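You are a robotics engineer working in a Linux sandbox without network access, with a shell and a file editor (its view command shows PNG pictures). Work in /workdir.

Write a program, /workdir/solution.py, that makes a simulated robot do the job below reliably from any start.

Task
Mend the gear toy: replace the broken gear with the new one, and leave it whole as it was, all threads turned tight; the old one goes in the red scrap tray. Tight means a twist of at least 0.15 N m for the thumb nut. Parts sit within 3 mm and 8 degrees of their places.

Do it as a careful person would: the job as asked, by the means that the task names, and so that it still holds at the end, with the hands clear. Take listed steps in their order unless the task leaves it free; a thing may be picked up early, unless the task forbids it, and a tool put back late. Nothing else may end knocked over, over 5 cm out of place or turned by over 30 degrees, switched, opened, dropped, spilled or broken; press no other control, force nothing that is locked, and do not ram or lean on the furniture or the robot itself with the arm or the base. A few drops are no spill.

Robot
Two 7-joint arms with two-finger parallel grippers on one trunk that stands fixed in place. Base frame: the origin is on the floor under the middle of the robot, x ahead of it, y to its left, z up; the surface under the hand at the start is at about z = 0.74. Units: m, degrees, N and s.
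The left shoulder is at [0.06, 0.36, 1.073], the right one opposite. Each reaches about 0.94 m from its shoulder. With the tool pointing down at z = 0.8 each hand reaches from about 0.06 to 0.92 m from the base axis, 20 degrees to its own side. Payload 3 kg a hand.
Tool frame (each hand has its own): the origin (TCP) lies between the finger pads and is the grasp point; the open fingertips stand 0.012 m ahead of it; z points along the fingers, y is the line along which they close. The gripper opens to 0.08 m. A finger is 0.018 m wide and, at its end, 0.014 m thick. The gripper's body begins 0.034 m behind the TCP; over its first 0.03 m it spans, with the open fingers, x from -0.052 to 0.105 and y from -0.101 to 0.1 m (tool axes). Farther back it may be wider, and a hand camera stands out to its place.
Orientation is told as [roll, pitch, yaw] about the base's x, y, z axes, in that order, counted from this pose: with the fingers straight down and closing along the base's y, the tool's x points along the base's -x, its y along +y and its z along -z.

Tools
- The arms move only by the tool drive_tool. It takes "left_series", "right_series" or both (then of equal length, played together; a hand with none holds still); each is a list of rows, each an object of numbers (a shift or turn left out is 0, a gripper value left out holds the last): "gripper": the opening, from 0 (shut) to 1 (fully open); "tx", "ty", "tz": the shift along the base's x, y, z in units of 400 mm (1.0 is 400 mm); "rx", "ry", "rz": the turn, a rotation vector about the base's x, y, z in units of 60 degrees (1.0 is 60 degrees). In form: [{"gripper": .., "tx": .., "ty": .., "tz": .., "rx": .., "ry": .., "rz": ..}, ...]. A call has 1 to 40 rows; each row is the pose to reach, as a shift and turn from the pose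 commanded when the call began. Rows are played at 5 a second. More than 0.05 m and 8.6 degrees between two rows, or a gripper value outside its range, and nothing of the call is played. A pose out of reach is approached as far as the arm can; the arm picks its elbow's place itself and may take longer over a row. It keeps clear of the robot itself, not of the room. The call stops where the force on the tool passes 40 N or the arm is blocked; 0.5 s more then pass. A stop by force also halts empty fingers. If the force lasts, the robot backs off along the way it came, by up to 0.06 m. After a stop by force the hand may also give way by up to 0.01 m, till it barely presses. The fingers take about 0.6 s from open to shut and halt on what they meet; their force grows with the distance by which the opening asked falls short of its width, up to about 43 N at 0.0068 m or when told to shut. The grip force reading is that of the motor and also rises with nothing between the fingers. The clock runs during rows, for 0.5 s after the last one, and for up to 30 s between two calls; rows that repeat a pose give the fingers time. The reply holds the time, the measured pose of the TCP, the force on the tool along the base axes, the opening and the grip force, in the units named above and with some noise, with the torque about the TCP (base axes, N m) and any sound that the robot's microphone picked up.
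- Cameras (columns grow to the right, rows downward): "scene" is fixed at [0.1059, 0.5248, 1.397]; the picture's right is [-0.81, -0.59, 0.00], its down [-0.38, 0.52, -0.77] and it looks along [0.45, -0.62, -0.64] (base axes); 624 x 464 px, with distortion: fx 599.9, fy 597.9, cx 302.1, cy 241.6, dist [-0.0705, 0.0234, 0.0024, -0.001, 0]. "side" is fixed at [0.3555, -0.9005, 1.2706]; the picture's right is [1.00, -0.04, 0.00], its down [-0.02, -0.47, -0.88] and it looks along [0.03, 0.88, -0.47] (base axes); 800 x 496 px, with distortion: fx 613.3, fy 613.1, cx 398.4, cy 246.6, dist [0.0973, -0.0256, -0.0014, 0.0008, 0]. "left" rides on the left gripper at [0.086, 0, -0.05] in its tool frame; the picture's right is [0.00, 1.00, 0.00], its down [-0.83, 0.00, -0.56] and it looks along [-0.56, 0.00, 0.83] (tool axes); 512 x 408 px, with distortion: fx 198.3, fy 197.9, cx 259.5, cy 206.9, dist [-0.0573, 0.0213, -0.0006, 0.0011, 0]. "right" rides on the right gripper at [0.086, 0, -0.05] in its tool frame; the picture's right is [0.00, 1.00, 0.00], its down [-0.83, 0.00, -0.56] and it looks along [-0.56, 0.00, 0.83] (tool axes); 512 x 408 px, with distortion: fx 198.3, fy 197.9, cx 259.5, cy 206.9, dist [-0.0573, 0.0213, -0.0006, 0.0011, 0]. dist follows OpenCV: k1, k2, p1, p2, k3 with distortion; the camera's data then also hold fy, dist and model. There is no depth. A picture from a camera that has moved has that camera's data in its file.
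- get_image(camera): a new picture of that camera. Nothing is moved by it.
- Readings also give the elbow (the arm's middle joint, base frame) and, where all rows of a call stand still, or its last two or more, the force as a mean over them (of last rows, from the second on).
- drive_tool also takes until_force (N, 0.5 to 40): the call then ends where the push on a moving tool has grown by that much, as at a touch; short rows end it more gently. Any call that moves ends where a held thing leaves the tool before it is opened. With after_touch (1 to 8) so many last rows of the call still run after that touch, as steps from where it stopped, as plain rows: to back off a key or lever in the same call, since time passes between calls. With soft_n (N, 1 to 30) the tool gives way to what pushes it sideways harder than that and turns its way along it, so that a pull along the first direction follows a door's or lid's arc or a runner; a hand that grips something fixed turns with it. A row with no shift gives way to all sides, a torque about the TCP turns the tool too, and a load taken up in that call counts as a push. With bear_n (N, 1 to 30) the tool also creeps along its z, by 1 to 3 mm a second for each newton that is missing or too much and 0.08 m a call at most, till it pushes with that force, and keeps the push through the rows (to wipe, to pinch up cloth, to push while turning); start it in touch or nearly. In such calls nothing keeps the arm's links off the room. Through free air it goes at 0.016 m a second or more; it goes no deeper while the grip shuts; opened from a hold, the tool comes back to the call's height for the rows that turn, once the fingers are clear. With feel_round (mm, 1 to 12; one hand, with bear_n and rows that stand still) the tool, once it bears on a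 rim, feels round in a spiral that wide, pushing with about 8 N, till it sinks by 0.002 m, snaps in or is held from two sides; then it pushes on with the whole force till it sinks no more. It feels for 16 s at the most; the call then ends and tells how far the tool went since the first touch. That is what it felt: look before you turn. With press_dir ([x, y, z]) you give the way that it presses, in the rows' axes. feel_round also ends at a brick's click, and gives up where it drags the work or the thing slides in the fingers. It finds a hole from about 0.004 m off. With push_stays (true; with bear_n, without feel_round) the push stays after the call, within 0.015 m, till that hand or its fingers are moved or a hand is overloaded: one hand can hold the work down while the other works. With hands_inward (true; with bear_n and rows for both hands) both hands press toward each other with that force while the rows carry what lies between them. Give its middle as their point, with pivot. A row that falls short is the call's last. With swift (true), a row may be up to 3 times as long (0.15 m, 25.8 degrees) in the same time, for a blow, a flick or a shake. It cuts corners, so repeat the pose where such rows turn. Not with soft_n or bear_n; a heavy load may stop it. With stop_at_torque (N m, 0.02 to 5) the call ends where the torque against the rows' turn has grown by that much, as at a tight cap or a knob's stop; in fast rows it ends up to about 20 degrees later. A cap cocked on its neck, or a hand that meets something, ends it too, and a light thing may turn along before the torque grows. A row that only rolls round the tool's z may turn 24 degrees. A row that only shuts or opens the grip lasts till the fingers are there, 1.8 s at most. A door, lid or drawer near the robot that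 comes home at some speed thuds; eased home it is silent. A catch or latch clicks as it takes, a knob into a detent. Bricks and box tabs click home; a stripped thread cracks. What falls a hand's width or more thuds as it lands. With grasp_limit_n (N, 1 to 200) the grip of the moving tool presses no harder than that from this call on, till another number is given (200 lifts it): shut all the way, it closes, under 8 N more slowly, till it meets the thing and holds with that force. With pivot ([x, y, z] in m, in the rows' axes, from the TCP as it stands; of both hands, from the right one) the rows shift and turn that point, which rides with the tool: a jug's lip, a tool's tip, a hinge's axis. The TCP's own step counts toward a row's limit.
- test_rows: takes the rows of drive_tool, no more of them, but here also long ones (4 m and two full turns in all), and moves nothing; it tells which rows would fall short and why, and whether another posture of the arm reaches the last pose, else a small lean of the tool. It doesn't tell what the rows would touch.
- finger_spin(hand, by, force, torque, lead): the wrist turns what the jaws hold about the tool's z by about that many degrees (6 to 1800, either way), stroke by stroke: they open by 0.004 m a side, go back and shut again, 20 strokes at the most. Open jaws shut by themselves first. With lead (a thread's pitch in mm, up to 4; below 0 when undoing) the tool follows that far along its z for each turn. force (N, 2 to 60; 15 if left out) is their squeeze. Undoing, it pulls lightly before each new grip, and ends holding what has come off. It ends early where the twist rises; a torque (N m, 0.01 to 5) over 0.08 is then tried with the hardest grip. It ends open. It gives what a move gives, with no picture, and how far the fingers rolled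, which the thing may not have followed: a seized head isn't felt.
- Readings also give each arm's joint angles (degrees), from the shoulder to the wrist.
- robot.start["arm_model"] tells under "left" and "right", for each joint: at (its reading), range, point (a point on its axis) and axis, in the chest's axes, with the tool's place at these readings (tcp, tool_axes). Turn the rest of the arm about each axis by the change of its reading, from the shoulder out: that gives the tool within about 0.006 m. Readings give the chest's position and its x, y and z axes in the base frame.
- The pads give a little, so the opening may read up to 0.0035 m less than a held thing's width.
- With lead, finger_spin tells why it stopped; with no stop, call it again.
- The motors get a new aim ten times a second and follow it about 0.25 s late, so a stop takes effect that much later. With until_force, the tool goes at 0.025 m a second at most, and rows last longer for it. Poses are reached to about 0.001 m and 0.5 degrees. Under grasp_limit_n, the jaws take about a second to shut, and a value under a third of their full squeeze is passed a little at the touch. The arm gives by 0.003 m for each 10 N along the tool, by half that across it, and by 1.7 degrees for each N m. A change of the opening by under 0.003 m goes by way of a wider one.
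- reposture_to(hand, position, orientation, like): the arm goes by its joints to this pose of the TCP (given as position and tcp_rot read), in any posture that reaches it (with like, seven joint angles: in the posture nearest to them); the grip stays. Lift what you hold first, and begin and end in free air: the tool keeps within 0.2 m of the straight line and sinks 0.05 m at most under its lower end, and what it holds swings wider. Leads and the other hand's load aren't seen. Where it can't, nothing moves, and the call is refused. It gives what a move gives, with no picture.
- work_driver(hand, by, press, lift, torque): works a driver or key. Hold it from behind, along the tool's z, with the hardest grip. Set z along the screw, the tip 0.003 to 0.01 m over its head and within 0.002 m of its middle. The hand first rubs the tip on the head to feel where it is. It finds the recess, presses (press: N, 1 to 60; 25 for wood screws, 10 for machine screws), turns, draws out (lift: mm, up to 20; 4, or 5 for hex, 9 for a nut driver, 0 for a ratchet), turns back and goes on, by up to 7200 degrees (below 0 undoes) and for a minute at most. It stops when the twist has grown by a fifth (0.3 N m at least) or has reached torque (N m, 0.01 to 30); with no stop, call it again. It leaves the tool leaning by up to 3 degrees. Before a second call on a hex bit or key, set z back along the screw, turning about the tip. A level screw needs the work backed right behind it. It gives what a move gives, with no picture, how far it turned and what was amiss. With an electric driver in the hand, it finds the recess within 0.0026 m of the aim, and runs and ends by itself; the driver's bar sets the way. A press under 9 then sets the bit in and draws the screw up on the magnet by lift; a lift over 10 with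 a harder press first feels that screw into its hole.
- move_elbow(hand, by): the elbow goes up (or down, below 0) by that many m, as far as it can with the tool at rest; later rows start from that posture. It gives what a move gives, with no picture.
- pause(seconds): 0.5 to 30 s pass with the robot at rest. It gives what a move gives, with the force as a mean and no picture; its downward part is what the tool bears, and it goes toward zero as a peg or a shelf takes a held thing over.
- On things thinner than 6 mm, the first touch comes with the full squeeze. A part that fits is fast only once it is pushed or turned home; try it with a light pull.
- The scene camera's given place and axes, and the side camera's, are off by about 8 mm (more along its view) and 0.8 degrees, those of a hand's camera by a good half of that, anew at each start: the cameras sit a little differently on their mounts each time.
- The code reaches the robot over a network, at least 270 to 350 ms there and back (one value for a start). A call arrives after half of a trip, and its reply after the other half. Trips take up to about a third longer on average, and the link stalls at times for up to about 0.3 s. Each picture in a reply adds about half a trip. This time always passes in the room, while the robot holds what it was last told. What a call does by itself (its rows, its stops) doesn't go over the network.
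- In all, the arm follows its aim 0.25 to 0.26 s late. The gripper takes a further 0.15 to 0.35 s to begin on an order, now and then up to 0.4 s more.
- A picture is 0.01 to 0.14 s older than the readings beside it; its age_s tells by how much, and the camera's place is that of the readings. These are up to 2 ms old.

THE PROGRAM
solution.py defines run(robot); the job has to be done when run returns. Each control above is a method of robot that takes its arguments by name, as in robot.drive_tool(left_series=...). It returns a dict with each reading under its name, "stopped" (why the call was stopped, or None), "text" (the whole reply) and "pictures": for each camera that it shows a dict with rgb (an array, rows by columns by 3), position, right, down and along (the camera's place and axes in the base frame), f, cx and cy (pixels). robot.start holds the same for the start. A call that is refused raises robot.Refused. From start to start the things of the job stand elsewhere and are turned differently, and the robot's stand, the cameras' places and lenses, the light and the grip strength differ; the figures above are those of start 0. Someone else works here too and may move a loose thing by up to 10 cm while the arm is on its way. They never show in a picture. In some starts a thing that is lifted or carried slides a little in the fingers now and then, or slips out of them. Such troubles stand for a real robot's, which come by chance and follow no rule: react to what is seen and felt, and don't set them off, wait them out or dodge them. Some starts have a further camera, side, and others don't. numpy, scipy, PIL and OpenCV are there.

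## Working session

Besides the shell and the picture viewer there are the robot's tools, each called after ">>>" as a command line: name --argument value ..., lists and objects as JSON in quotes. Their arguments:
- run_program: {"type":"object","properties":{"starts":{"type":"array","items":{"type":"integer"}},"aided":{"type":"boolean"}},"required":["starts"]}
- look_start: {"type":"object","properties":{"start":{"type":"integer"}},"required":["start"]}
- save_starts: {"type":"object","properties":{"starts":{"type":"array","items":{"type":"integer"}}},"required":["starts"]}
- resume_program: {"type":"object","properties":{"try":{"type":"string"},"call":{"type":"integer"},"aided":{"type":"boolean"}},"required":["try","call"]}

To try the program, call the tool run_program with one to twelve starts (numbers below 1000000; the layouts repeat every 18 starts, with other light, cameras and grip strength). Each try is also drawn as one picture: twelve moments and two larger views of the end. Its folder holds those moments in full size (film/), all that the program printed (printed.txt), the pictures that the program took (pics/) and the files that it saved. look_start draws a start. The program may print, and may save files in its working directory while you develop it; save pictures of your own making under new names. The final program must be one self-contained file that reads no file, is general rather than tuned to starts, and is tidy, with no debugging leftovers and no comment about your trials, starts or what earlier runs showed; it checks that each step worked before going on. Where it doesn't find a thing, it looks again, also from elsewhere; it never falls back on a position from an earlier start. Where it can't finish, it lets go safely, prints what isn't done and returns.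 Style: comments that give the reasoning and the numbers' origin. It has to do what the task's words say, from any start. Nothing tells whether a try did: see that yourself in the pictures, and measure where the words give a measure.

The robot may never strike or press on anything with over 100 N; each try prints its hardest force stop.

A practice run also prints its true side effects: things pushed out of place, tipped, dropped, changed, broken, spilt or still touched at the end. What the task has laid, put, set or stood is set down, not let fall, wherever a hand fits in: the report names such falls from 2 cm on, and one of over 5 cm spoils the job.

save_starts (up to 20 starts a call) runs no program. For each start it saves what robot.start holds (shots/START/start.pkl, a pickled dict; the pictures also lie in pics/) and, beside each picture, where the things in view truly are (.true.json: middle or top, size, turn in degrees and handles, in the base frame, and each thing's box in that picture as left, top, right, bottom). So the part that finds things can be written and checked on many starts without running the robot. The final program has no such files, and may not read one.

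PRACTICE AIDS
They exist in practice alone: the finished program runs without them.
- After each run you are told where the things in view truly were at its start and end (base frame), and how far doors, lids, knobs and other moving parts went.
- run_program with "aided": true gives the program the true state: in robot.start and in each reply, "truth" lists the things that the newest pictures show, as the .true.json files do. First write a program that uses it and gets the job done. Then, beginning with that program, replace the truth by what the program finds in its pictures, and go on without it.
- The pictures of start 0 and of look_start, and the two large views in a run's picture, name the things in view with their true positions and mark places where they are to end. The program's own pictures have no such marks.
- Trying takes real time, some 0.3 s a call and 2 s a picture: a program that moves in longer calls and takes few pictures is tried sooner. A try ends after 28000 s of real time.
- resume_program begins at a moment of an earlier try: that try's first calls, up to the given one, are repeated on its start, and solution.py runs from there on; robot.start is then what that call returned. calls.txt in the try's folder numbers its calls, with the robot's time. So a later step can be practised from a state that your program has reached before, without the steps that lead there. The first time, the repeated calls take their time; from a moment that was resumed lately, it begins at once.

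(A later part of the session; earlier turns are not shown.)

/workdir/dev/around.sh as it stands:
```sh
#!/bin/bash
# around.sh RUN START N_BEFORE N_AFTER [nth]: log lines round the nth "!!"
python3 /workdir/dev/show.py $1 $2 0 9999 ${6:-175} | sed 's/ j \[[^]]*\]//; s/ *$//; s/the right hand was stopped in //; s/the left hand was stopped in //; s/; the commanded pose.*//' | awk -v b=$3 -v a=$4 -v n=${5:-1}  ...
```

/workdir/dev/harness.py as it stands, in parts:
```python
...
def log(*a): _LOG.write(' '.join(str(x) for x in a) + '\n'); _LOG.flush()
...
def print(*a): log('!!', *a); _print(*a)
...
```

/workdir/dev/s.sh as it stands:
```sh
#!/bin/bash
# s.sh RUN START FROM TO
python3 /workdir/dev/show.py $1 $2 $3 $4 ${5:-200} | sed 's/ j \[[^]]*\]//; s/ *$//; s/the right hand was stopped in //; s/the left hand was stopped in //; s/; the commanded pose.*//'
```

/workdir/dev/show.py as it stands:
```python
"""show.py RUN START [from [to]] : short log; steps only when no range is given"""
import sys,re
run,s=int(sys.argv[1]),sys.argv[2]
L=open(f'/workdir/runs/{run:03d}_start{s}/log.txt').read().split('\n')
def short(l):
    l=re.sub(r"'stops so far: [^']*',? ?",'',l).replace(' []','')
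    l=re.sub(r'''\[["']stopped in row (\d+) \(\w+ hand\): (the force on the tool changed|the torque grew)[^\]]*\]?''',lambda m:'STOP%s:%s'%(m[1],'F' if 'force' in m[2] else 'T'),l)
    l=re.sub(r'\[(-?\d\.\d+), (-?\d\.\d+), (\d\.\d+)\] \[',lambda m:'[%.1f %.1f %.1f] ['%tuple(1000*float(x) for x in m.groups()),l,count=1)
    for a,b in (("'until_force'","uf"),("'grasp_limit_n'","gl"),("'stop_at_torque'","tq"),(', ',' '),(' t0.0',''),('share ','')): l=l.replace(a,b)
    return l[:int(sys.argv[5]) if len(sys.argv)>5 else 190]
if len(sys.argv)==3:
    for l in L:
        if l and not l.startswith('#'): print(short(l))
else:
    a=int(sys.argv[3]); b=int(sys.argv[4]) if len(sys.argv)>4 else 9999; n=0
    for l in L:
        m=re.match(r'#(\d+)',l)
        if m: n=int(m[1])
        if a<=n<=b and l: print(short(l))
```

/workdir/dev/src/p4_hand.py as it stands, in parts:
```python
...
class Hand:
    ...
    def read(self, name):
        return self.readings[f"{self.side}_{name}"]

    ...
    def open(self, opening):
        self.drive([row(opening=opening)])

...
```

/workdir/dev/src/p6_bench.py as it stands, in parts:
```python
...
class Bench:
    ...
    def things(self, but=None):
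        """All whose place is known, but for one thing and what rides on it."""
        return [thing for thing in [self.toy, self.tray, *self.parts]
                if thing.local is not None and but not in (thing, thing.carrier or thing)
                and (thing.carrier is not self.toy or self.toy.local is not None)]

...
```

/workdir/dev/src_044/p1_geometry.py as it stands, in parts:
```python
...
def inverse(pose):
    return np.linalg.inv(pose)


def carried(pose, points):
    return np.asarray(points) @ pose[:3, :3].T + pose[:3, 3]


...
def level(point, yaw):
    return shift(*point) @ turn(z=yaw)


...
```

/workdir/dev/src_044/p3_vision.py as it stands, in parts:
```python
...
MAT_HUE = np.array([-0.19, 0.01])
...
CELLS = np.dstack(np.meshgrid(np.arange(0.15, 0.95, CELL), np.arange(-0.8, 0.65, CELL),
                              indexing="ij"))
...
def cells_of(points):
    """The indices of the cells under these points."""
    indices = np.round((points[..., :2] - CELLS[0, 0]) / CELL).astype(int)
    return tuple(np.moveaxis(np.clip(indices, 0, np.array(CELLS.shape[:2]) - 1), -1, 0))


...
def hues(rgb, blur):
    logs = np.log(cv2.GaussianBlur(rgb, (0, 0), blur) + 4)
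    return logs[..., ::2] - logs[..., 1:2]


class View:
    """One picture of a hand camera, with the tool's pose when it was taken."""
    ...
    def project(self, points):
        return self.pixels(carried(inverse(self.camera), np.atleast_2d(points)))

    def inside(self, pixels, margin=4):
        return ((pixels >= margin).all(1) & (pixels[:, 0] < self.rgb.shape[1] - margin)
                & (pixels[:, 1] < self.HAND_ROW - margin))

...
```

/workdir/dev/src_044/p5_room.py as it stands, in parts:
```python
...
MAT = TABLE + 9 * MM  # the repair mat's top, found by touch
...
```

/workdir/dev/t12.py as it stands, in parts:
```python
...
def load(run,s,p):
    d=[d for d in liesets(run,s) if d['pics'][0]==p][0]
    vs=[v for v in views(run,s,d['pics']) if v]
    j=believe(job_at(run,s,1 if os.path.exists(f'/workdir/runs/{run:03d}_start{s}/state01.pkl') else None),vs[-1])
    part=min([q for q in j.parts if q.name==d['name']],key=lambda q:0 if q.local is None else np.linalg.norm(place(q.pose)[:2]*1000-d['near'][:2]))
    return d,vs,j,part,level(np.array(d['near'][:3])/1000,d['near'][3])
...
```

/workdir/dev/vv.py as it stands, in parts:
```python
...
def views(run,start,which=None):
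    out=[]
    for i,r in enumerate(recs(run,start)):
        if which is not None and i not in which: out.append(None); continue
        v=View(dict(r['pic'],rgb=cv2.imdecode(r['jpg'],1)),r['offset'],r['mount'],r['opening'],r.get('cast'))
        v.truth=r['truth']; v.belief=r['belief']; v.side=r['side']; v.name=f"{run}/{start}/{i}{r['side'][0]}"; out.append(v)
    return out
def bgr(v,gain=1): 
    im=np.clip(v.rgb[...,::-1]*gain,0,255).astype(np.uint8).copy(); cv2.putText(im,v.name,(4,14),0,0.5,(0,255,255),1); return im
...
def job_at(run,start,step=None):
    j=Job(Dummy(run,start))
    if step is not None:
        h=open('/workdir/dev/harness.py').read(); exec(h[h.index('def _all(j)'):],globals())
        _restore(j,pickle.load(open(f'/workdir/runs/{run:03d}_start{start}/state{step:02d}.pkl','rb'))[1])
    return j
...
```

```bash
cd /workdir; cat > /tmp/a.py <<'E'
exec(open('/workdir/dev/vv.py').read())
ims=[]
for s,st in ((115,5),(119,3)):
    import glob
    fs=sorted(glob.glob(f'/workdir/runs/046_start{s}/state*.pkl')); print(s,[f[-6:-4] for f in fs])
    j=job_at(46,s,1); t=j.table
    im=np.zeros((*t.mat.shape,3),np.uint8); im[t.mat>0]=(90,90,90); im[t.free]=(0,200,0)
    for th in j.things():
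        im[cells_of(carried(th.pose,th.skin))]=(0,0,255)
    if len(t.others): im[cells_of(t.others)]=(255,0,0)
    im=cv2.resize(im[::-1,::-1],None,fx=1.2,fy=1.2,interpolation=cv2.INTER_NEAREST); ims.append(im)
    print(t.front, CELLS[t.mat>0].min(0),CELLS[t.mat>0].max(0))
    v=views(46,s,[0,1]); 
    print([ (x['name'],x.get('centre'),x.get('size'),x.get('yaw')) for x in v[0].truth if 'board' in x['name'] or 'table' in x['name']])
    ims+= [bgr(v[0]),bgr(v[1])]
ims=[cv2.resize(i,(600,420)) for i in ims]
cv2.imwrite('dev/a.png',np.vstack([np.hstack(ims[:3]),np.hstack(ims[3:])]))
E
python3 /tmp/a.py
```

```text
115 ['00', '01', '02', '03', '04', '05']
0.24000000000000007 [ 0.24   -0.3975] [0.5625 0.335 ]
[('repair board', [0.404, -0.08, 0.744], [0.84, 0.32, 0.009], -89.0)]
119 ['00', '01', '02']
0.24750000000000008 [ 0.2475 -0.55  ] [0.58  0.285]
[('repair board', [0.415, -0.135, 0.744], [0.84, 0.32, 0.009], -92.0)]
```

View /workdir/dev/a.png

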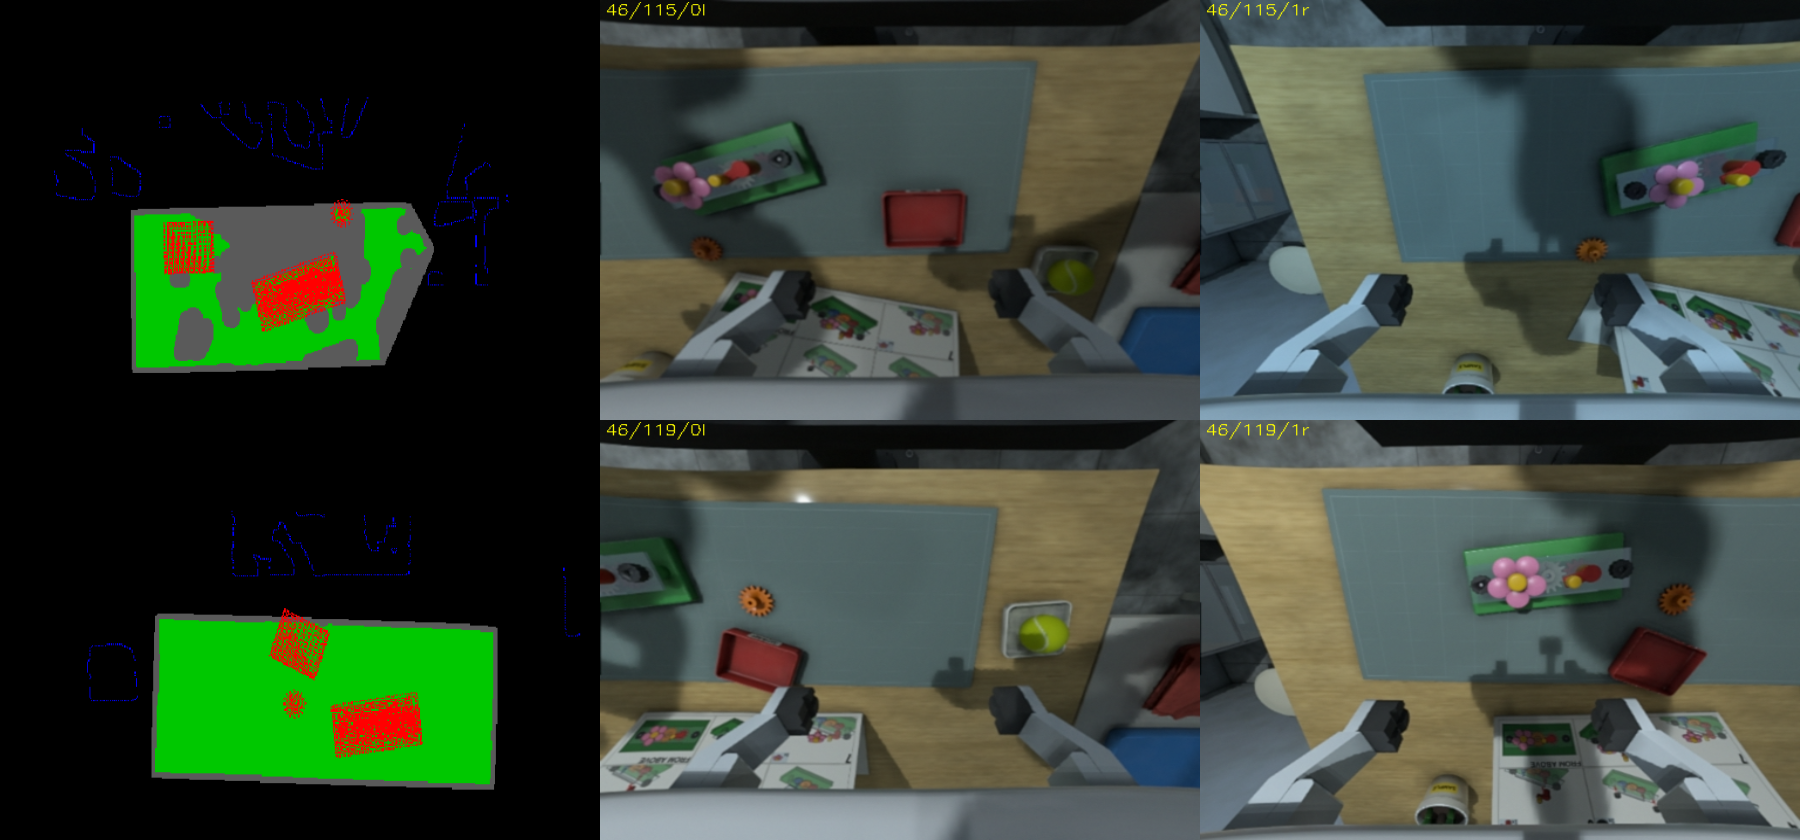

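```bash
cd /workdir; cat > /tmp/a.py <<'E'
exec(open('/workdir/dev/vv.py').read())
for i,v in enumerate(views(46,115,range(12))[:12]):
    h=hues(v.raw,1.5)
    print(v.name,np.round(v.cast,3), 'raw mean',v.raw[:352].mean((0,1)).round(), 'mat px', (np.median(h[100:130,150:200].reshape(-1,2),0)-MAT_HUE).round(3))
j=job_at(46,115,1); print([h.cast for h in j.hands])
E
python3 /tmp/a.py; dev/around.sh 46 119 32 12 1 190
```

```text
46/115/0l [ 0.019 -0.004] raw mean [65. 66. 59.] mat px [ 0.015 -0.01 ]
46/115/1r [0. 0.] raw mean [69. 85. 83.] mat px [-0.151  0.082]
46/115/2r [0. 0.] raw mean [56. 69. 69.] mat px [-0.144  0.074]
46/115/3r [0. 0.] raw mean [43. 58. 62.] mat px [-0.249  0.092]
46/115/4r [0. 0.] raw mean [56. 73. 73.] mat px [-0.159  0.104]
46/115/5l [ 0.019 -0.004] raw mean [59. 62. 56.] mat px [ 0.011 -0.013]
46/115/6l [ 0.019 -0.004] raw mean [49. 52. 50.] mat px [-0.002  0.001]
46/115/7l [ 0.019 -0.004] raw mean [59. 64. 58.] mat px [ 0.003 -0.012]
46/115/8l [ 0.017 -0.005] raw mean [66. 67. 59.] mat px [ 0.015 -0.01 ]
46/115/9r [0. 0.] raw mean [75. 92. 89.] mat px [-0.148  0.08 ]
46/115/10l [ 0.02  -0.005] raw mean [71. 72. 64.] mat px [-0.258 -0.355]
46/115/11r [0. 0.] raw mean [67. 83. 80.] mat px [ 0.135 -0.262]
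[array([ 0.01725, -0.00525]), array([0., 0.])]
== 2 pull off the crank call 54 real 230 cpu 21
#55 143s r x16 [374.8 -300.5 888.0] [0.3 0.2 96.7] w 0.0798 F [-0.6 0.5 -0.1] Tz -0.01
#56 pic15 right
   measure toy True 0.88 (368.5 -260.3 749.0 y-83.3) change (-0.2 -0.7 0.0 y-0.1) TRUE [0.369 -0.26] y-83.0 t0 z[0.749 0.805]
#57 146s r x10 [372.2 -304.0 850.3] [-0.3 -32.6 96.7] w 0.0149 F [-0.2 -0.4 -0.5] Tz 0.0
#58 148s r x7 [375.2 -305.4 820.6] [0.1 -31.8 96.6] w 0.0149 F [-0.1 0.1 0.5] Tz -0.02 {uf: 6}
#59 150s r x2 [373.6 -303.1 817.2] [0.1 -31.8 97.0] w 0.0149 F [-0.1 -0.1 -0.3] Tz 0.0 {uf: 6}
#60 151s r x2 [372.9 -302.4 813.9] [0.1 -31.8 96.5] w 0.0149 F [0.1 -0.1 -0.1] Tz -0.01 {uf: 6}
#61 152s r x2 [373.8 -302.5 813.7] [-0.2 -32.2 96.7] w 0.0149 F [0.0 -0.1 0.1] Tz -0.01 {uf: 6}
#62 154s r x7 [374.2 -302.2 808.9] [-0.1 -32.2 96.7] w 0.0148 F [0.3 -0.4 0.4] Tz -0.03 {uf: 3} STOP4:F
#63 156s r x5 [374.3 -302.3 808.8] [-0.1 -32.2 96.7] w 0.015 F [-2.15 0.18 18.88] Tz 0.0 {'bear_n': 20 'push_stays': True}
#64 161s l x20 [362.9 -217.6 860.5] [0.1 -18.1 -67.6] w 0.0372 F [-0.3 -0.1 -0.3] Tz -0.02
#65 pic16 left
   measure toy True 0.72 (369.0 -260.5 749.0 y-83.0) change (0.2 0.4 0.0 y0.3) TRUE [0.369 -0.26] y-83.0 t0 z[0.749 0.805]
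#66 164s l x9 [363.3 -217.5 825.3] [0.1 -18.0 -67.1] w 0.0372 F [0.0 -0.1 0.5] Tz 0.02 {uf: 6}
#67 165s l x3 [363.5 -217.9 819.7] [0.1 -18.0 -67.2] w 0.0372 F [0.0 -0.5 -0.7] Tz -0.02 {uf: 6}
#68 167s l x2 [363.5 -218.6 815.5] [-0.4 -18.0 -67.5] w 0.0372 F [0.0 0.6 0.2] Tz -0.03 {uf: 6}
#69 168s l x2 [363.5 -218.2 817.9] [0.1 -18.0 -67.1] w 0.0372 F [0.2 0.5 0.1] Tz -0.02 {uf: 6}
#70 170s l x2 [363.4 -218.1 818.0] [0.2 -18.0 -67.2] w 0.0211 F [0.22 0.09 0.07] Tz -0.03 {gl: 200}
#71 173s l x9 [364.9 -219.3 851.9] [0.2 -18.0 -67.1] w 0.0211 F [0.4 -0.1 0.7] Tz 0.02  ['heard: pop']
#72 174s l x2 [361.0 -189.2 852.9] [0.2 -18.0 -67.1] w 0.0211 F [0.2 -0.3 0.1] Tz -0.01
#73 175s r x3 [377.3 -322.0 866.7] [-0.1 -32.2 96.6] w 0.0149 F [-0.7 0.4 -0.3] Tz 0.02
#74 180s r x14 [381.1 -630.8 932.3] [0.2 -0.2 49.8] w 0.0149 F [0.2 0.1 -0.3] Tz 0.0
#75 183s l x13 [325.2 -74.0 789.7] [0.2 -17.7 -67.4] w 0.0211 F [0.0 0.3 0.5] Tz 0.02
#76 pic17 left
   hold crank 0.53 in tool [ 5.4 -0.1 19.7] was [ 5.7  0.  20.2] turned [0.  1.4 0.5] (325.5 -74.8 769.3 y-68.0 t1.8) TRUE [0.33 -0.085] y-68.0 t0 z[0.769 0.813]
#77 186s l x5 [324.2 -73.5 775.3] [0.2 -19.4 -66.4] w 0.0211 F [0.1 0.2 0.3] Tz 0.0 {uf: 3}
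#78 187s l x12 [324.1 -73.6 769.9] [0.2 -19.4 -66.4] w 0.0211 F [1.2 0.6 -0.6] Tz 0.02 {uf: 2} STOP5:F
#79 189s l x1 [324.1 -73.7 769.9] [0.2 -19.4 -66.4] w 0.0372 F [-0.03 -0.14 0.01] Tz -0.05
#80 190s l x4 [318.0 -59.7 813.6] [0.2 -19.4 -66.4] w 0.0372 F [-0.2 0.4 0.3] Tz -0.02
#81 pic18 left
   measure crank False 0.22 0.28 0.26 0.25 (324.7 -75.0 749.0 y-67.0) change (0.0 0.0 0.0 y-0.0) TRUE [0.336 -0.098] y-61.0 t44 z[0.734 0.796]
!! Trying again: the crank isn't where it was.
#82 193s l x5 [317.9 -59.2 878.0] [0.2 -19.4 -66.5] w 0.0372 F [-0.1 0.4 0.6] Tz 0.03
#83 195s l x4 [316.3 -60.0 980.4] [0.1 -19.5 -66.4] w 0.0372 F [0.3 -0.8 0.4] Tz 0.0
#84 196s r x3 [380.7 -629.7 981.0] [0.2 -0.1 49.8] w 0.0149 F [-1.1 -0.9 -0.4] Tz 0.03
#85 reposture left [0.4059 -0.0646 1.098]
#86 reposture right [0.4095 -0.5323 1.0503]
#87 207s l x11 [324.3 -72.7 1019.0] [-0.1 15.3 -0.1] w 0.0799 F [-1.2 -0.5 0.1] Tz 0.0
#88 pic19 left
#89 211s l x10 [331.1 -90.0 865.0] [-0.1 0.0 11.1] w 0.0799 F [0.2 -0.3 0.5] Tz 0.01
#90 pic20 left
#91 215s l x10 [331.1 -90.8 864.0] [0.1 0.0 -103.9] w 0.0799 F [0.1 -0.3 0.7] Tz -0.01
#92 pic21 left
#93 218s l x9 [331.2 -89.3 864.1] [0.1 0.1 141.0] w 0.0799 F [0.3 0.4 -0.7] Tz -0.03
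```

```bash
cd /workdir; dev/s.sh 46 119 93 175 185 | cut -c1-200 | sed 's/ Tz [-0-9.]*//'
```

```text
#93 218s l x9 [331.2 -89.3 864.1] [0.1 0.1 141.0] w 0.0799 F [0.3 0.4 -0.7]
#94 pic22 left
   lie crank 0.81 0.81 0.81 0.80 0.81 0.81 0.81 -> 0.81 (324.7 -78.0 755.8 y-61.5 t42.8) near (330.9 -89.2 749.0 y-70.4) TRUE [0.336 -0.098] y-61.0 t44 z[0.734 0.796]
   recognise crank True (324.7 -78.0 755.8 y-61.5 t42.8)TRUE [0.336 -0.098] y-61.0 t44 z[0.734 0.796]
   grip crank left lean part -53 world -10 h 30 w 21 resid 0 awk 0.2
#95 227s l x7 [329.1 -87.6 828.7] [-0.1 9.9 119.7] w 0.0366 F [-0.4 -0.1 0.6]
#96 pic23 left
   measure crank True 0.65 (325.0 -78.1 756.3 y-61.5 t42.8) change (-0.2 0.2 0.5 y0.0) TRUE [0.336 -0.098] y-61.0 t44 z[0.734 0.796]
   measure crank True 0.65 (325.0 -78.1 756.3 y-61.5 t42.8) change (-0.2 0.2 0.5 y0.0) TRUE [0.336 -0.098] y-61.0 t44 z[0.734 0.796]
#97 230s l x9 [334.0 -94.4 791.2] [-0.1 9.9 119.8] w 0.0366 F [0.2 -0.3 0.3] {uf: 6}
#98 232s l x2 [333.9 -94.3 787.1] [-0.1 9.9 119.8] w 0.0366 F [0.0 0.0 0.2] {uf: 6}
#99 233s l x2 [335.5 -94.6 784.0] [0.4 9.8 119.9] w 0.0366 F [-0.2 0.0 -0.6] {uf: 6}
#100 234s l x2 [333.6 -95.5 784.4] [0.0 10.4 119.8] w 0.0366 F [0.6 0.0 0.0] {uf: 6}
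#101 236s l x2 [333.7 -95.5 784.5] [-0.1 10.4 119.8] w 0.0208 F [-0.19 0.17 -0.07] {gl: 25}
#102 238s l x5 [333.7 -95.2 802.0] [-0.1 10.4 119.8] w 0.0208 F [0.9 0.6 -0.1] {uf: 3}
#103 243s l x13 [329.8 22.4 802.6] [0.1 0.0 -98.1] w 0.0208 F [0.0 0.4 -0.1]
#104 247s l x12 [330.2 22.7 802.4] [-0.2 53.3 -30.9] w 0.0208 F [-0.2 -0.2 0.0]
#105 pic24 left
   hold crank 0.58 in tool [-24.7   0.   23.3] was [-24.2  -0.1  24.3] turned [ 0.1 -1.1 -0.6] (326.8 24.7 768.7 y148.7 t1.1) TRUE [0.317 0.03] y151.0 t2 z[0.768 0.813]
#106 249s l x4 [328.8 23.5 788.0] [-0.9 54.2 -31.1] w 0.0208 F [-0.5 0.3 0.1] {uf: 3}
#107 250s l x12 [328.1 23.1 783.4] [-0.9 54.2 -31.1] w 0.0208 F [0.3 0.9 -0.2] {uf: 2} STOP4:F
#108 252s l x1 [328.1 23.2 783.4] [-0.9 54.2 -31.1] w 0.0369 F [-0.25 0.06 0.09]
#109 253s l x4 [360.9 4.2 810.4] [-0.9 54.2 -31.1] w 0.0369 F [-0.6 0.6 0.3]
#110 pic25 left
   measure crank False 0.44 0.45 0.44 0.18 (324.1 25.1 749.0 y149.0) change (0.0 -0.0 0.0 y-0.0) TRUE [0.3 0.032] y143.0 t42 z[0.733 0.798]
!! Trying again: the crank isn't where it was.
#111 256s l x5 [359.9 4.0 879.0] [-0.9 54.2 -31.1] w 0.0369 F [-0.1 -0.3 -0.6]
#112 261s l x19 [465.5 470.2 928.2] [-0.1 0.0 34.7] w 0.0369 F [0.1 0.4 -0.4]
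#113 267s r x27 [324.9 25.2 1018.7] [0.0 15.0 0.2] w 0.0798 F [0.2 -0.3 -0.5]
#114 pic26 right
#115 272s r x11 [304.0 29.3 863.2] [0.1 0.0 -12.4] w 0.0798 F [-0.4 0.2 0.2]
#116 pic27 right
#117 275s r x10 [303.6 28.0 865.9] [-0.1 -0.1 102.8] w 0.0798 F [0.3 -0.3 0.3]
#118 pic28 right
#119 278s r x10 [304.2 28.0 863.8] [-0.1 0.0 -141.9] w 0.0798 F [0.0 -0.6 -1.0]
#120 pic29 right
   lie crank 0.92 0.93 0.93 0.92 0.93 0.93 0.93 -> 0.93 (320.7 25.4 755.4 y142.7 t42.2) near (304.2 28.6 749.0 y154.3) TRUE [0.3 0.032] y143.0 t42 z[0.733 0.798]
   recognise crank True (320.7 25.4 755.4 y142.7 t42.2)TRUE [0.3 0.032] y143.0 t42 z[0.733 0.798]
   grip crank left lean part -24 world 18 h 4 w 21 resid 0 awk 0.1
#121 289s r x17 [479.0 -358.4 929.5] [0.1 0.1 160.1] w 0.0798 F [-0.1 -0.5 -0.1]
#122 295s l x26 [303.0 25.8 809.5] [-0.2 -18.0 -7.3] w 0.0369 F [-0.1 0.0 -0.4]
#123 pic30 left
   measure crank True 0.68 (321.9 25.5 755.0 y142.7 t42.2) change (-0.5 -0.5 -1.1 y0.0) TRUE [0.3 0.032] y143.0 t42 z[0.733 0.798]
   measure crank True 0.68 (321.9 25.5 755.0 y142.7 t42.2) change (-0.5 -0.5 -1.1 y0.0) TRUE [0.3 0.032] y143.0 t42 z[0.733 0.798]
#124 299s l x10 [314.3 28.0 770.3] [-0.2 -17.9 -7.3] w 0.0369 F [-0.3 0.3 0.2] {uf: 6}
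#125 300s l x2 [316.5 25.3 765.9] [0.5 -18.1 -7.5] w 0.0369 F [-0.1 0.0 -0.2] {uf: 6}
#126 301s l x2 [318.1 26.4 764.2] [-0.2 -18.0 -7.3] w 0.0369 F [0.4 0.0 0.2] {uf: 6}
#127 302s l x2 [316.9 25.8 763.6] [-0.2 -18.0 -7.8] w 0.0365 F [-0.3 -0.3 2.2] {uf: 6}
#128 304s l x2 [316.6 26.2 763.6] [0.1 -17.9 -7.9] w 0.0211 F [0.48 0.09 1.04] {gl: 25}
#129 306s l x5 [316.9 25.4 779.6] [0.1 -17.9 -7.9] w 0.0211 F [0.4 0.2 -0.1] {uf: 3}
!! Trying again: there is no room for the crank.
#130 330s l x4 [316.9 25.4 779.6] [0.1 -17.9 -7.9] w 0.0211 F [-0.03 0.03 -0.12]
#131 332s l x6 [316.4 28.1 879.6] [0.1 -17.9 -7.9] w 0.0211 F [-1.0 -0.5 0.0]
!! Trying again: there is no room for the crank.
#132 360s l x4 [316.5 28.0 879.5] [0.1 -17.9 -7.9] w 0.0211 F [-0.01 0.15 0.0]
!! Trying again: there is no room for the crank.
#133 384s l x4 [316.5 28.0 879.5] [0.1 -17.9 -7.9] w 0.0211 F [0.08 0.1 -0.13]
!! Trying again: there is no room for the crank.
#134 414s l x4 [316.5 28.0 879.5] [0.1 -17.9 -7.9] w 0.0209 F [-0.27 0.09 -0.03]
!! Trying again: there is no room for the crank.
#135 444s l x4 [316.5 28.1 879.5] [0.1 -17.9 -7.9] w 0.0209 F [-0.15 -0.06 -0.14]
!! GAVE UP at 2 pull off the crank there is no room for the crank
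```

```bash
cd /workdir; cat dev/src/p4_hand.py; sed -n 1,103p dev/src/p2_shapes.py | grep -n -A12 "^CRANK\|^FLOWER\|^NUT"
```

```text
# ---------------------------------------------------------------------------
# Moving one hand.
# ---------------------------------------------------------------------------

class Trouble(Exception):
    """A step didn't work; the message says why."""


class Missing(Trouble):
    """A thing isn't where it was thought to be."""

    def __init__(self, thing):
        super().__init__(f"the {thing.name} isn't where it was")
        self.thing = thing


def row(step=(0, 0, 0), swing=(0, 0, 0), opening=None):
    """One row of drive_tool, in its units of 0.4 m, 60 degrees and the full 0.08 m opening."""
    values = dict(zip(("tx", "ty", "tz", "rx", "ry", "rz"),
                      np.r_[np.divide(step, 0.4), np.divide(swing, 60)].tolist()))
    return values if opening is None else dict(values, gripper=min(opening / 0.08, 1.0))


class Hand:
    STEP, SWING, ROLL = 0.042, 8.0, 23.5  # a little under what a row may shift, turn and roll
    HUB = 0.207  # from the TCP back to where the wrist's axes meet
    WRIST_MIDDLE, WRIST_ROOM = -45, 141  # the last joint, kept 23 degrees off both its ends

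    def __init__(self, robot, side, readings):
        self.robot, self.side, self.readings = robot, side, readings
        self.sign = 1 if side == "left" else -1
        self.shoulder = np.array([0.06, 0.36 * self.sign])
        self.mount, self.cast = NOMINAL_MOUNT, None
        self.squeezing = False
        self.failed = []  # poses that the hand couldn't get to
        self.stuck = False
        # The place that a picture states is off the readings by a small, steady shift.
        self.offset = (np.asarray(robot.start["pictures"][side]["position"])
                       - place(self.pose @ NOMINAL_MOUNT))

    def read(self, name):
        return self.readings[f"{self.side}_{name}"]

    @property
    def pose(self):
        pose = shift(*self.read("position"))
        pose[:3, :3] = Rotation.from_euler("xyz", self.read("tcp_rot"), degrees=True).as_matrix()
        return pose @ FINGERS_DOWN

    @property
    def width(self):
        return self.read("grip_width")

    @property
    def wound_up(self):
        """Picking its own posture, the arm may drift to its first joint's stop at 164 degrees."""
        return self.stuck or abs(self.read("joint angles")[0]) > 110

    def look(self):
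        picture = self.robot.get_image(camera=self.side)["pictures"][self.side]
        return View(picture, self.offset, self.mount, self.width, self.cast)

    def polar(self, point):
        """A point's distance and direction from the shoulder, seen from above."""
        x, y = np.asarray(point)[:2] - self.shoulder
        return float(np.hypot(x, y)), float(np.degrees(np.arctan2(y, x)))

    def point_at(self, radius, direction, height):
        angle = np.radians(direction)
        return np.r_[self.shoulder + radius * np.array([np.cos(angle), np.sin(angle)]), height]

    def within_reach(self, point):
        radius, direction = self.polar(point)
        return self.point_at(np.clip(radius, 0.35, 0.72), direction, point[2])

    def wrist(self, pose):
        """The last joint's angle off its middle, with the elbow above the line to the hand."""
        return wrap(self.sign * (tool_yaw(pose) - self.polar(place(pose))[1]) - self.WRIST_MIDDLE)

    def yaw_at(self, point, wrist):
        return self.polar(point)[1] + self.sign * (wrist + self.WRIST_MIDDLE)

    def strain(self, pose):
        """From 0 for an easy pose to infinity for one that the arm can't take.

        The arm is taken to stand in the vertical plane through its shoulder and its wrist.
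        The lengths of its links and the stop of its sixth joint are those of its arm_model.
        """
        hub = place(backed(pose, self.HUB))
        radius, direction = self.polar(hub)
        across = np.linalg.norm(hub[:2] - self.shoulder * [1, -1])  # to the other arm's root
        outwards, sideways, down = (turn(z=-direction) @ pose)[:3, 2] * [1, 1, -1]
        lean = np.arctan2(outwards, down)
        ahead, up = radius - 0.088 * np.cos(lean), hub[2] - 0.088 * np.sin(lean) - 1.073
        span = np.hypot(ahead, up)
        if not 0.218 < span < 0.705 or abs(self.wrist(pose)) > self.WRIST_ROOM + 1 or across < 0.28:
            return np.inf
        droop = np.arccos((0.393 ** 2 + span ** 2 - 0.327 ** 2) / (2 * 0.393 * span))
        sixth = 77.8 + np.degrees(np.arctan2(up, ahead) - droop - lean)
        if sixth < -30:
            return np.inf
        return ((max(0.3 - span, 0) / 0.05) ** 2 + (max(span - 0.54, 0) / 0.12) ** 2
                + (max(-10 - sixth, 0) / 12) ** 2 + (sideways / 0.5) ** 4
                + (max(0.42 - across, 0) / 0.06) ** 2
                + 30 * sum(alike(pose, failed, 0.06, 10) for failed in self.failed))

    def drive(self, rows, **options):
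        """Play rows; gives why they were stopped, or None."""
        try:
            reply = self.robot.drive_tool(**{f"{self.side}_series": rows}, **options)
        except self.robot.Refused as refusal:
            raise Trouble(f"the {self.side} arm refused a move: {refusal}") from refusal
        self.readings.update(reply)
        if "gripper" in rows[0]:
            self.squeezing = "grasp_limit_n" in options
        if "left the tool" in (reply["stopped"] or ""):
            raise Trouble(f"something slipped out of the {self.side} hand")
        return reply["stopped"]

    def route(self, goal, height, turn_at, step=STEP, fineness=1):
        """Legs of poses: up to a height, round the shoulder to over the goal and down to it.

        The hand turns on the spot, at the share turn_at of the way, and never through the
        wrist's stop. It stands upright for a long turn, as a plain roll may be three times as fast.
        """
        def state(pose):
            lean = inverse(level(place(pose), tool_yaw(pose))) @ pose @ FINGERS_DOWN
            return np.r_[self.polar(place(pose)), pose[2, 3], self.wrist(pose),
                         turn_between(np.eye(4), lean)]

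        def pose_of(values):
            point = self.point_at(*values[:3])
            return level(point, self.yaw_at(point, values[3])) @ turn(*values[4:]) @ FINGERS_DOWN

        first, last = state(self.pose), state(goal)
        spot = np.r_[first[:2] + turn_at * (last[:2] - first[:2]), height]
        lean = last[4:] * (abs(last[3] - first[3]) < 50)
        if np.linalg.norm(first[4:]) < 1:
            lean = first[4:]
        corners = [first, np.r_[first[:2], height, first[3:]], np.r_[spot, first[3], lean],
                   np.r_[spot, last[3], lean], np.r_[spot, last[3:]],
                   np.r_[last[:2], height, last[3:]], last]
        legs = []
        for start, end in zip(corners, corners[1:]):
            change = np.abs(end - start)
            length = np.linalg.norm([change[0], np.radians(change[1]) * max(start[0], end[0]),
                                     change[2]])
            count = max(length / step, (change[1] + np.linalg.norm(change[4:])) / self.SWING,
                        change[3] / (self.ROLL if np.linalg.norm(start[4:]) < 1 else self.SWING))
            steps = int(np.ceil(count * fineness - 1e-6))
            legs.append([pose_of(start + (end - start) * (k + 1) / steps) for k in range(steps)])
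        return legs

    def follow(self, legs, opening=None):
        """Go along a route, with a still row after each long leg, as the arm cuts corners."""
        poses = [pose for leg in legs for pose in leg + leg[1:][-1:]]
        start, rows = self.pose, []
        for pose, following in zip(poses, poses[1:] + [None]):
            rows.append(row(place(pose) - place(start), turn_between(start, pose), opening))
            # A rotation vector flips at half a turn, so a call ends before that.
            if (following is None or len(rows) == 40
                    or np.linalg.norm(turn_between(start, following)) > 155):
                stopped = self.drive(rows)
                if stopped:
                    raise Trouble(f"the {self.side} hand was {stopped}")
                start, rows = pose, []
        if not alike(self.pose, start, 0.012, 6):
            self.failed.append(start)
            self.stuck = True
            raise Trouble(f"the {self.side} hand didn't get where it was sent")

    def go_home(self):
        """Go back by the joints to the pose and posture of the start, which is in free air."""
        position, orientation, like = (list(self.robot.start[f"{self.side}_{name}"])
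                                       for name in ("position", "tcp_rot", "joint angles"))
        self.stuck = False
        try:
            self.readings.update(self.robot.reposture_to(hand=self.side, position=position,
                                                         orientation=orientation, like=like))
        except self.robot.Refused as refusal:
            print(f"The {self.side} arm stays as it is: {refusal}")

    def glide(self, goal, step=STEP, **options):
        """Go straight to a pose nearby; gives why it was stopped, or None."""
        way, swing = place(goal) - place(self.pose), turn_between(self.pose, goal)
        count = int(max(np.linalg.norm(way) / step, np.linalg.norm(swing) / self.SWING)) + 1
        shares = [(k + 1) / count for k in range(count)] + [1]
        return self.drive([row(way * share, swing * share) for share in shares], **options)

    def rise(self, height, step=0.02, **options):
        return self.glide(raised(self.pose, height), step, **options)

    def approach(self, goal):
        """Come to a pose along the fingers.

        Friction leaves each move up to 1 mm off, so the last stretch is taken in short moves
        that each correct the one before.
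        """
        for distance in (0.008, 0.003, 0, 0):
            left = place(inverse(goal) @ self.pose)
            if np.linalg.norm(left) < 0.45 * MM:
                break
            if -left[2] > distance - 2 * MM or distance == 0:
                if self.glide(backed(goal, distance), 0.005, until_force=6):
                    self.failed.append(goal)
                    self.back_off(0.03)
                    raise Trouble(f"the {self.side} hand met something on its way down")

    def back_off(self, distance):
        self.glide(backed(self.pose, distance), 0.02)

    def push_down(self, depth, force):
        """Go down slowly by this much at the most; tells whether the force was met."""
        return bool(self.rise(-depth, 0.002, until_force=force))

    def bear(self, rows, force, **options):
        """Play rows while pressing down with a force."""
        self.drive(rows, bear_n=force, press_dir=[0, 0, -1], **options)

    def circle(self, radius):
        """Press down lightly and slide out to a circle, once round it and back to the middle."""
        self.bear([row(carried(turn(z=45 * k), (radius * min(k / 3, 1, (16 - k) / 3), 0, 0)))
                   for k in range(1, 17)], 5)

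    def open(self, opening):
        self.drive([row(opening=opening)])

    def shut(self, force):
        self.drive([row(opening=0), row()], grasp_limit_n=force)


74:NUT = [("black", [lathe([(9.5, 0.4), (12.65, 3), (12.65, 13.2)])])]
75:CRANK = [("red", [rod(10.7, 0.4, 25.6), block([0, 31.4], [-6.5, 6.5], [20.5, 25])]),
76-         ("yellow", [lathe([(6, 25.5), (7.45, 37), (7.15, 41.5), (5, 44)], 25)])]
77:FLOWER = [("pink", [rod(7, 0, 21)] + around(ellipsoid([13.2, 13.6, 4.7], [21.5, 0, 21]), 5)),
78-          ("yellow", [lathe([(10.4, 23.2), (10.6, 31.6), (10.3, 35.4), (8.4, 37.6)])])]
79-TRAY = [("red", [block([-58, 58], [-48, 48], [0, 4])]
80-         + [block([-58, 58], [side * 46, side * 49], [0, 24]) for side in (-1, 1)]
81-         + [block([side * 56, side * 59], [-48, 48], [0, 24]) for side in (-1, 1)])]
82-
83-
84-def pads(opening):
85-    """The black finger pads in the tool frame: a block each, with a round boss inside."""
86-    half = opening / MM / 2
87-    boss = lathe([(6.4, half), (7.5, half + 1.85)], y=6)[:, [0, 2, 1]]
88-    pad = block([-10.7, 8.4], [half + 0.85, half + 9.45], [-4.2, 9.95])
89-    return [("black", [solid * [1, side, 1] for solid in (pad, boss) for side in (-1, 1)])]
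```

```bash
cd /workdir; cat > /tmp/a.py <<'E'
import re,glob
for f in sorted(glob.glob('runs/04[3-6]_start*/log.txt')):
    L=open(f).read().split('\n'); 
    for i,l in enumerate(L):
        if l.startswith('== 2'): a=i
        if l.startswith('== 3'): break
    else: i=len(L)
    try: seg=L[a:i]
    except NameError: continue
    h=[l for l in seg if 'hold crank' in l]; m=[l for l in seg if 'measure crank' in l]
    if h and m:
        print(f[5:-8], re.search(r'turned (\[.*?\])',h[0])[1], re.search(r'TRUE.* (t\d+)',h[0])[1] if 'TRUE' in h[0] else '', '->', re.search(r'change (\(.*?\))',m[0])[1], re.search(r'TRUE.* (t\d+)',m[0])[1] if 'TRUE' in m[0] else '')
    del a
E
python3 /tmp/a.py | cut -c1-110
```

```text
043_start38 [ 0.  -0.7  0.3] t0 -> (-0.0 0.2 0.0 y-0.7 t0.0) t0
043_start39 [0.  0.2 0. ] t0 -> (-0.4 -0.1 0.0 y0.4 t0.0) t0
044_start38 [ 0.   0.  -0.1] t0 -> (0.3 0.1 0.0 y-0.5 t0.0) t0
044_start39 [ 0.   0.3 -0.1] t0 -> (0.3 -0.0 0.0 y-0.7 t0.0) t0
044_start40 [0.  0.  1.8] t0 -> (-0.6 0.3 0.0 y0.2 t0.0) t0
044_start41 [ 0.  -0.9 -0.3] t0 -> (-0.5 0.3 0.0 y-0.1 t0.0) t0
045_start36 [ 0.  -1.1  0.4] t0 -> (0.2 -0.0 0.0 y-0.5 t0.0) t0
045_start39 [ 0.   0.  -0.3] t0 -> (-1.1 0.3 0.0 y-0.5 t0.0) t0
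045_start40 [ 0.  -0.3  0.3] t0 -> (-0.0 0.5 0.0 y-0.3 t0.0) t0
045_start42 [ 0.  -0.4  0.4] t0 -> (-0.3 -0.0 0.0 y-0.4 t0.0) t0
045_start43 [ 0.  -0.3  1.2] t0 -> (-0.1 -0.2 0.0 y-0.1 t0.0) t0
045_start44 [ 0.  -1.2 -1.1] t0 -> (-0.5 0.0 0.0 y0.2 t0.0) t0
045_start47 [ 0.  -0.4  0.3] t0 -> (-1.7 0.2 0.0 y-0.6 t0.0) t0
045_start48 [-0.  -0.8  1.1] t0 -> (-0.5 -0.4 0.0 y0.2 t0.0) t0
045_start49 [ 0.  -0.9 -0.6] t0 -> (0.3 0.2 0.0 y-0.4 t0.0) t0
045_start50 [ 0.  -0.2 -0.1] t0 -> (-0.1 -0.1 0.0 y-0.5 t0.0) t0
045_start51 [ 0.  -0.8  0.4] t1 -> (-0.7 0.2 0.0 y0.2 t0.0) t0
045_start53 [-0.  -0.5  0.3] t1 -> (0.5 -0.8 0.0 y-0.7 t0.0) t0
046_start108 [-0.  -0.5  0.2] t0 -> (-0.3 0.4 0.0 y0.4 t0.0) t0
046_start109 [0.  0.1 0.6] t0 -> (-0.3 0.3 0.0 y0.2 t0.0) t0
046_start112 [ 0.  -0.5  0.3] t0 -> (-0.6 0.1 0.0 y-0.6 t0.0) t0
046_start114 [-0.  -0.3  0.6] t0 -> (-0.5 -0.2 0.0 y0.6 t0.0) t0
046_start115 [0.  0.2 1.3] t1 -> (0.6 -0.0 0.0 y-1.3 t0.0) t0
046_start118 [ 0.  -3.  -0.9] t0 -> (-2.1 0.1 0.0 y0.1 t0.0) t0
046_start119 [0.  1.4 0.5] t0 -> (0.0 0.0 0.0 y-0.0 t0.0) t44
046_start120 [ 0.  -0.7  0.6] t0 -> (0.8 -1.0 0.0 y-0.5 t0.0) t0
046_start122 [ 0.  -0.9  0.3] t1 -> (-0.7 -0.0 0.4 y0.0 t0.0) t44
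046_start123 [ 0.  -0.5 -0.7] t0 -> (-0.9 -0.7 0.0 y0.0 t0.0) t0
046_start124 [-0.  -1.1  0.5] t1 -> (0.1 -0.1 0.0 y-1.3 t0.0) t0
046_start125 [ 0.  -0.4 -0.2] t1 -> (-0.4 0.8 0.0 y-0.4 t0.0) t0
```

```bash
cd /workdir; cat > /tmp/a.py <<'E'
exec(open('/workdir/dev/vv.py').read())
import re
rows=[]
for d in sorted(glob.glob('/workdir/runs/04[0-6]_start*')):
    if not os.path.exists(d+'/views.pkl') or not os.path.exists(d+'/state00.pkl'): continue
    with open(d+'/views.pkl','rb') as f:
        for i in range(8):
            try: r=pickle.load(f)
            except EOFError: break
            v=View(dict(r['pic'],rgb=cv2.imdecode(r['jpg'],1)),r['offset'],r['mount'],r['opening'],None)
            b=[t for t in (r['truth'] or []) if t['name']=='repair board']
            if not b: continue
            b=b[0]; P=carried(level((*b['centre'][:2],MAT),b['yaw']),np.array([(x,y,0) for x in np.linspace(-.4,.4,60) for y in np.linspace(-.15,.15,25)]))
            px=v.project(P); px=px[v.inside(px)&(carried(inverse(v.camera),P)[:,2]>0.05)]
            h=hues(v.raw,1.5); m=np.median(h[px[:,1].astype(int),px[:,0].astype(int)],0)-MAT_HUE
            body=np.median(h[372:402,100:412].reshape(-1,2),0)
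            rows.append((int(d.split('start')[1]),i,r['side']=='left',*m,*body,*v.cast,v.raw[372:402,100:412].mean(),v.raw[372:402,100:412].max()))
R=np.array(rows); np.save('/tmp/casts.npy',R)
print(len(R),'mat cast range',R[:,3:5].min(0).round(3),R[:,3:5].max(0).round(3),'sd',R[:,3:5].std(0).round(3))
d=R[:,5:7]-R[:,3:5]; print('body-mat',d.mean(0).round(3),d.std(0).round(3),d.min(0).round(3),d.max(0).round(3))
e=R[:,7:9]-R[:,3:5]; print('bad casts',[(int(r[0]),int(r[1])) for r,x in zip(R,e) if abs(x).max()>0.04])
print('bright',np.percentile(R[:,9],[0,5,50,95,100]).round(),R[:,10].max())
for k in (0,1): print(np.polyfit(R[:,5+k],R[:,3+k],1))
E
python3 /tmp/a.py
```

```text
528 mat cast range [-0.155 -0.077] [0.064 0.082] sd [0.036 0.035]
body-mat [-0.066  0.003] [0.023 0.039] [-0.133 -0.337] [0.091 0.079]
bad casts [(37, 0), (37, 1), (45, 0), (44, 1), (109, 0), (109, 1), (115, 1), (115, 2), (115, 3), (115, 4)]
bright [ 46.  64.  99. 147. 183.] 255.0
[0.72265557 0.04491229]
[0.42857071 0.00103196]
```

```bash
cd /workdir; cat > /tmp/b.py <<'E'
import numpy as np
R=np.load('/tmp/casts.npy'); d=R[:,5:7]-R[:,3:5]-np.array([-0.066,0.008])
print(np.percentile(np.abs(d),[50,90,97,99],axis=0).round(3))
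for r,x in zip(R,d):
    if abs(x).max()>0.06: print(int(r[0]),int(r[1]),r[3:9].round(3),x.round(3),r[9:].round())
E
python3 /tmp/b.py | head -40
```

```text
[[0.01  0.018]
 [0.027 0.037]
 [0.056 0.054]
 [0.075 0.163]]
17 1 [-0.014  0.017  0.073 -0.314 -0.011  0.019] [ 0.152 -0.339] [105. 181.]
17 4 [-0.012  0.018 -0.124  0.088 -0.019  0.019] [-0.046  0.063] [110. 191.]
3 1 [-0.017  0.014 -0.006 -0.142 -0.019  0.011] [ 0.077 -0.164] [112. 190.]
4 2 [-0.026  0.026 -0.159  0.097 -0.026  0.026] [-0.067  0.064] [ 60. 125.]
8 1 [ 0.029 -0.006  0.108 -0.338  0.     0.   ] [ 0.146 -0.341] [ 84. 203.]
8 2 [ 0.035 -0.008 -0.092  0.049  0.034 -0.004] [-0.061  0.049] [ 58. 173.]
18 2 [-0.048 -0.007 -0.181  0.021 -0.049 -0.004] [-0.067  0.02 ] [ 63. 126.]
28 1 [-0.02   0.044 -0.016 -0.068 -0.019  0.041] [ 0.07 -0.12] [113. 234.]
29 4 [-0.028  0.046 -0.143  0.117 -0.026  0.049] [-0.049  0.063] [ 98. 162.]
30 1 [-0.015 -0.019  0.076 -0.356 -0.011 -0.019] [ 0.157 -0.345] [107. 175.]
50 2 [ 0.035 -0.04  -0.095 -0.004  0.034 -0.041] [-0.064  0.027] [ 73. 146.]
48 1 [ 0.005  0.065  0.043 -0.131  0.004  0.064] [ 0.103 -0.203] [103. 179.]
50 2 [ 0.035 -0.039 -0.092 -0.005  0.034 -0.041] [-0.061  0.026] [ 72. 146.]
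109 1 [-0.055  0.042 -0.081 -0.11   0.056  0.049] [ 0.04  -0.159] [113. 181.]
120 1 [ 0.     0.01   0.074 -0.291  0.004  0.011] [ 0.14  -0.309] [131. 210.]
122 2 [ 0.003 -0.032 -0.123 -0.011  0.004 -0.034] [-0.061  0.012] [ 71. 140.]
124 2 [ 0.025  0.005 -0.102  0.083  0.019  0.004] [-0.061  0.071] [ 64. 125.]
```

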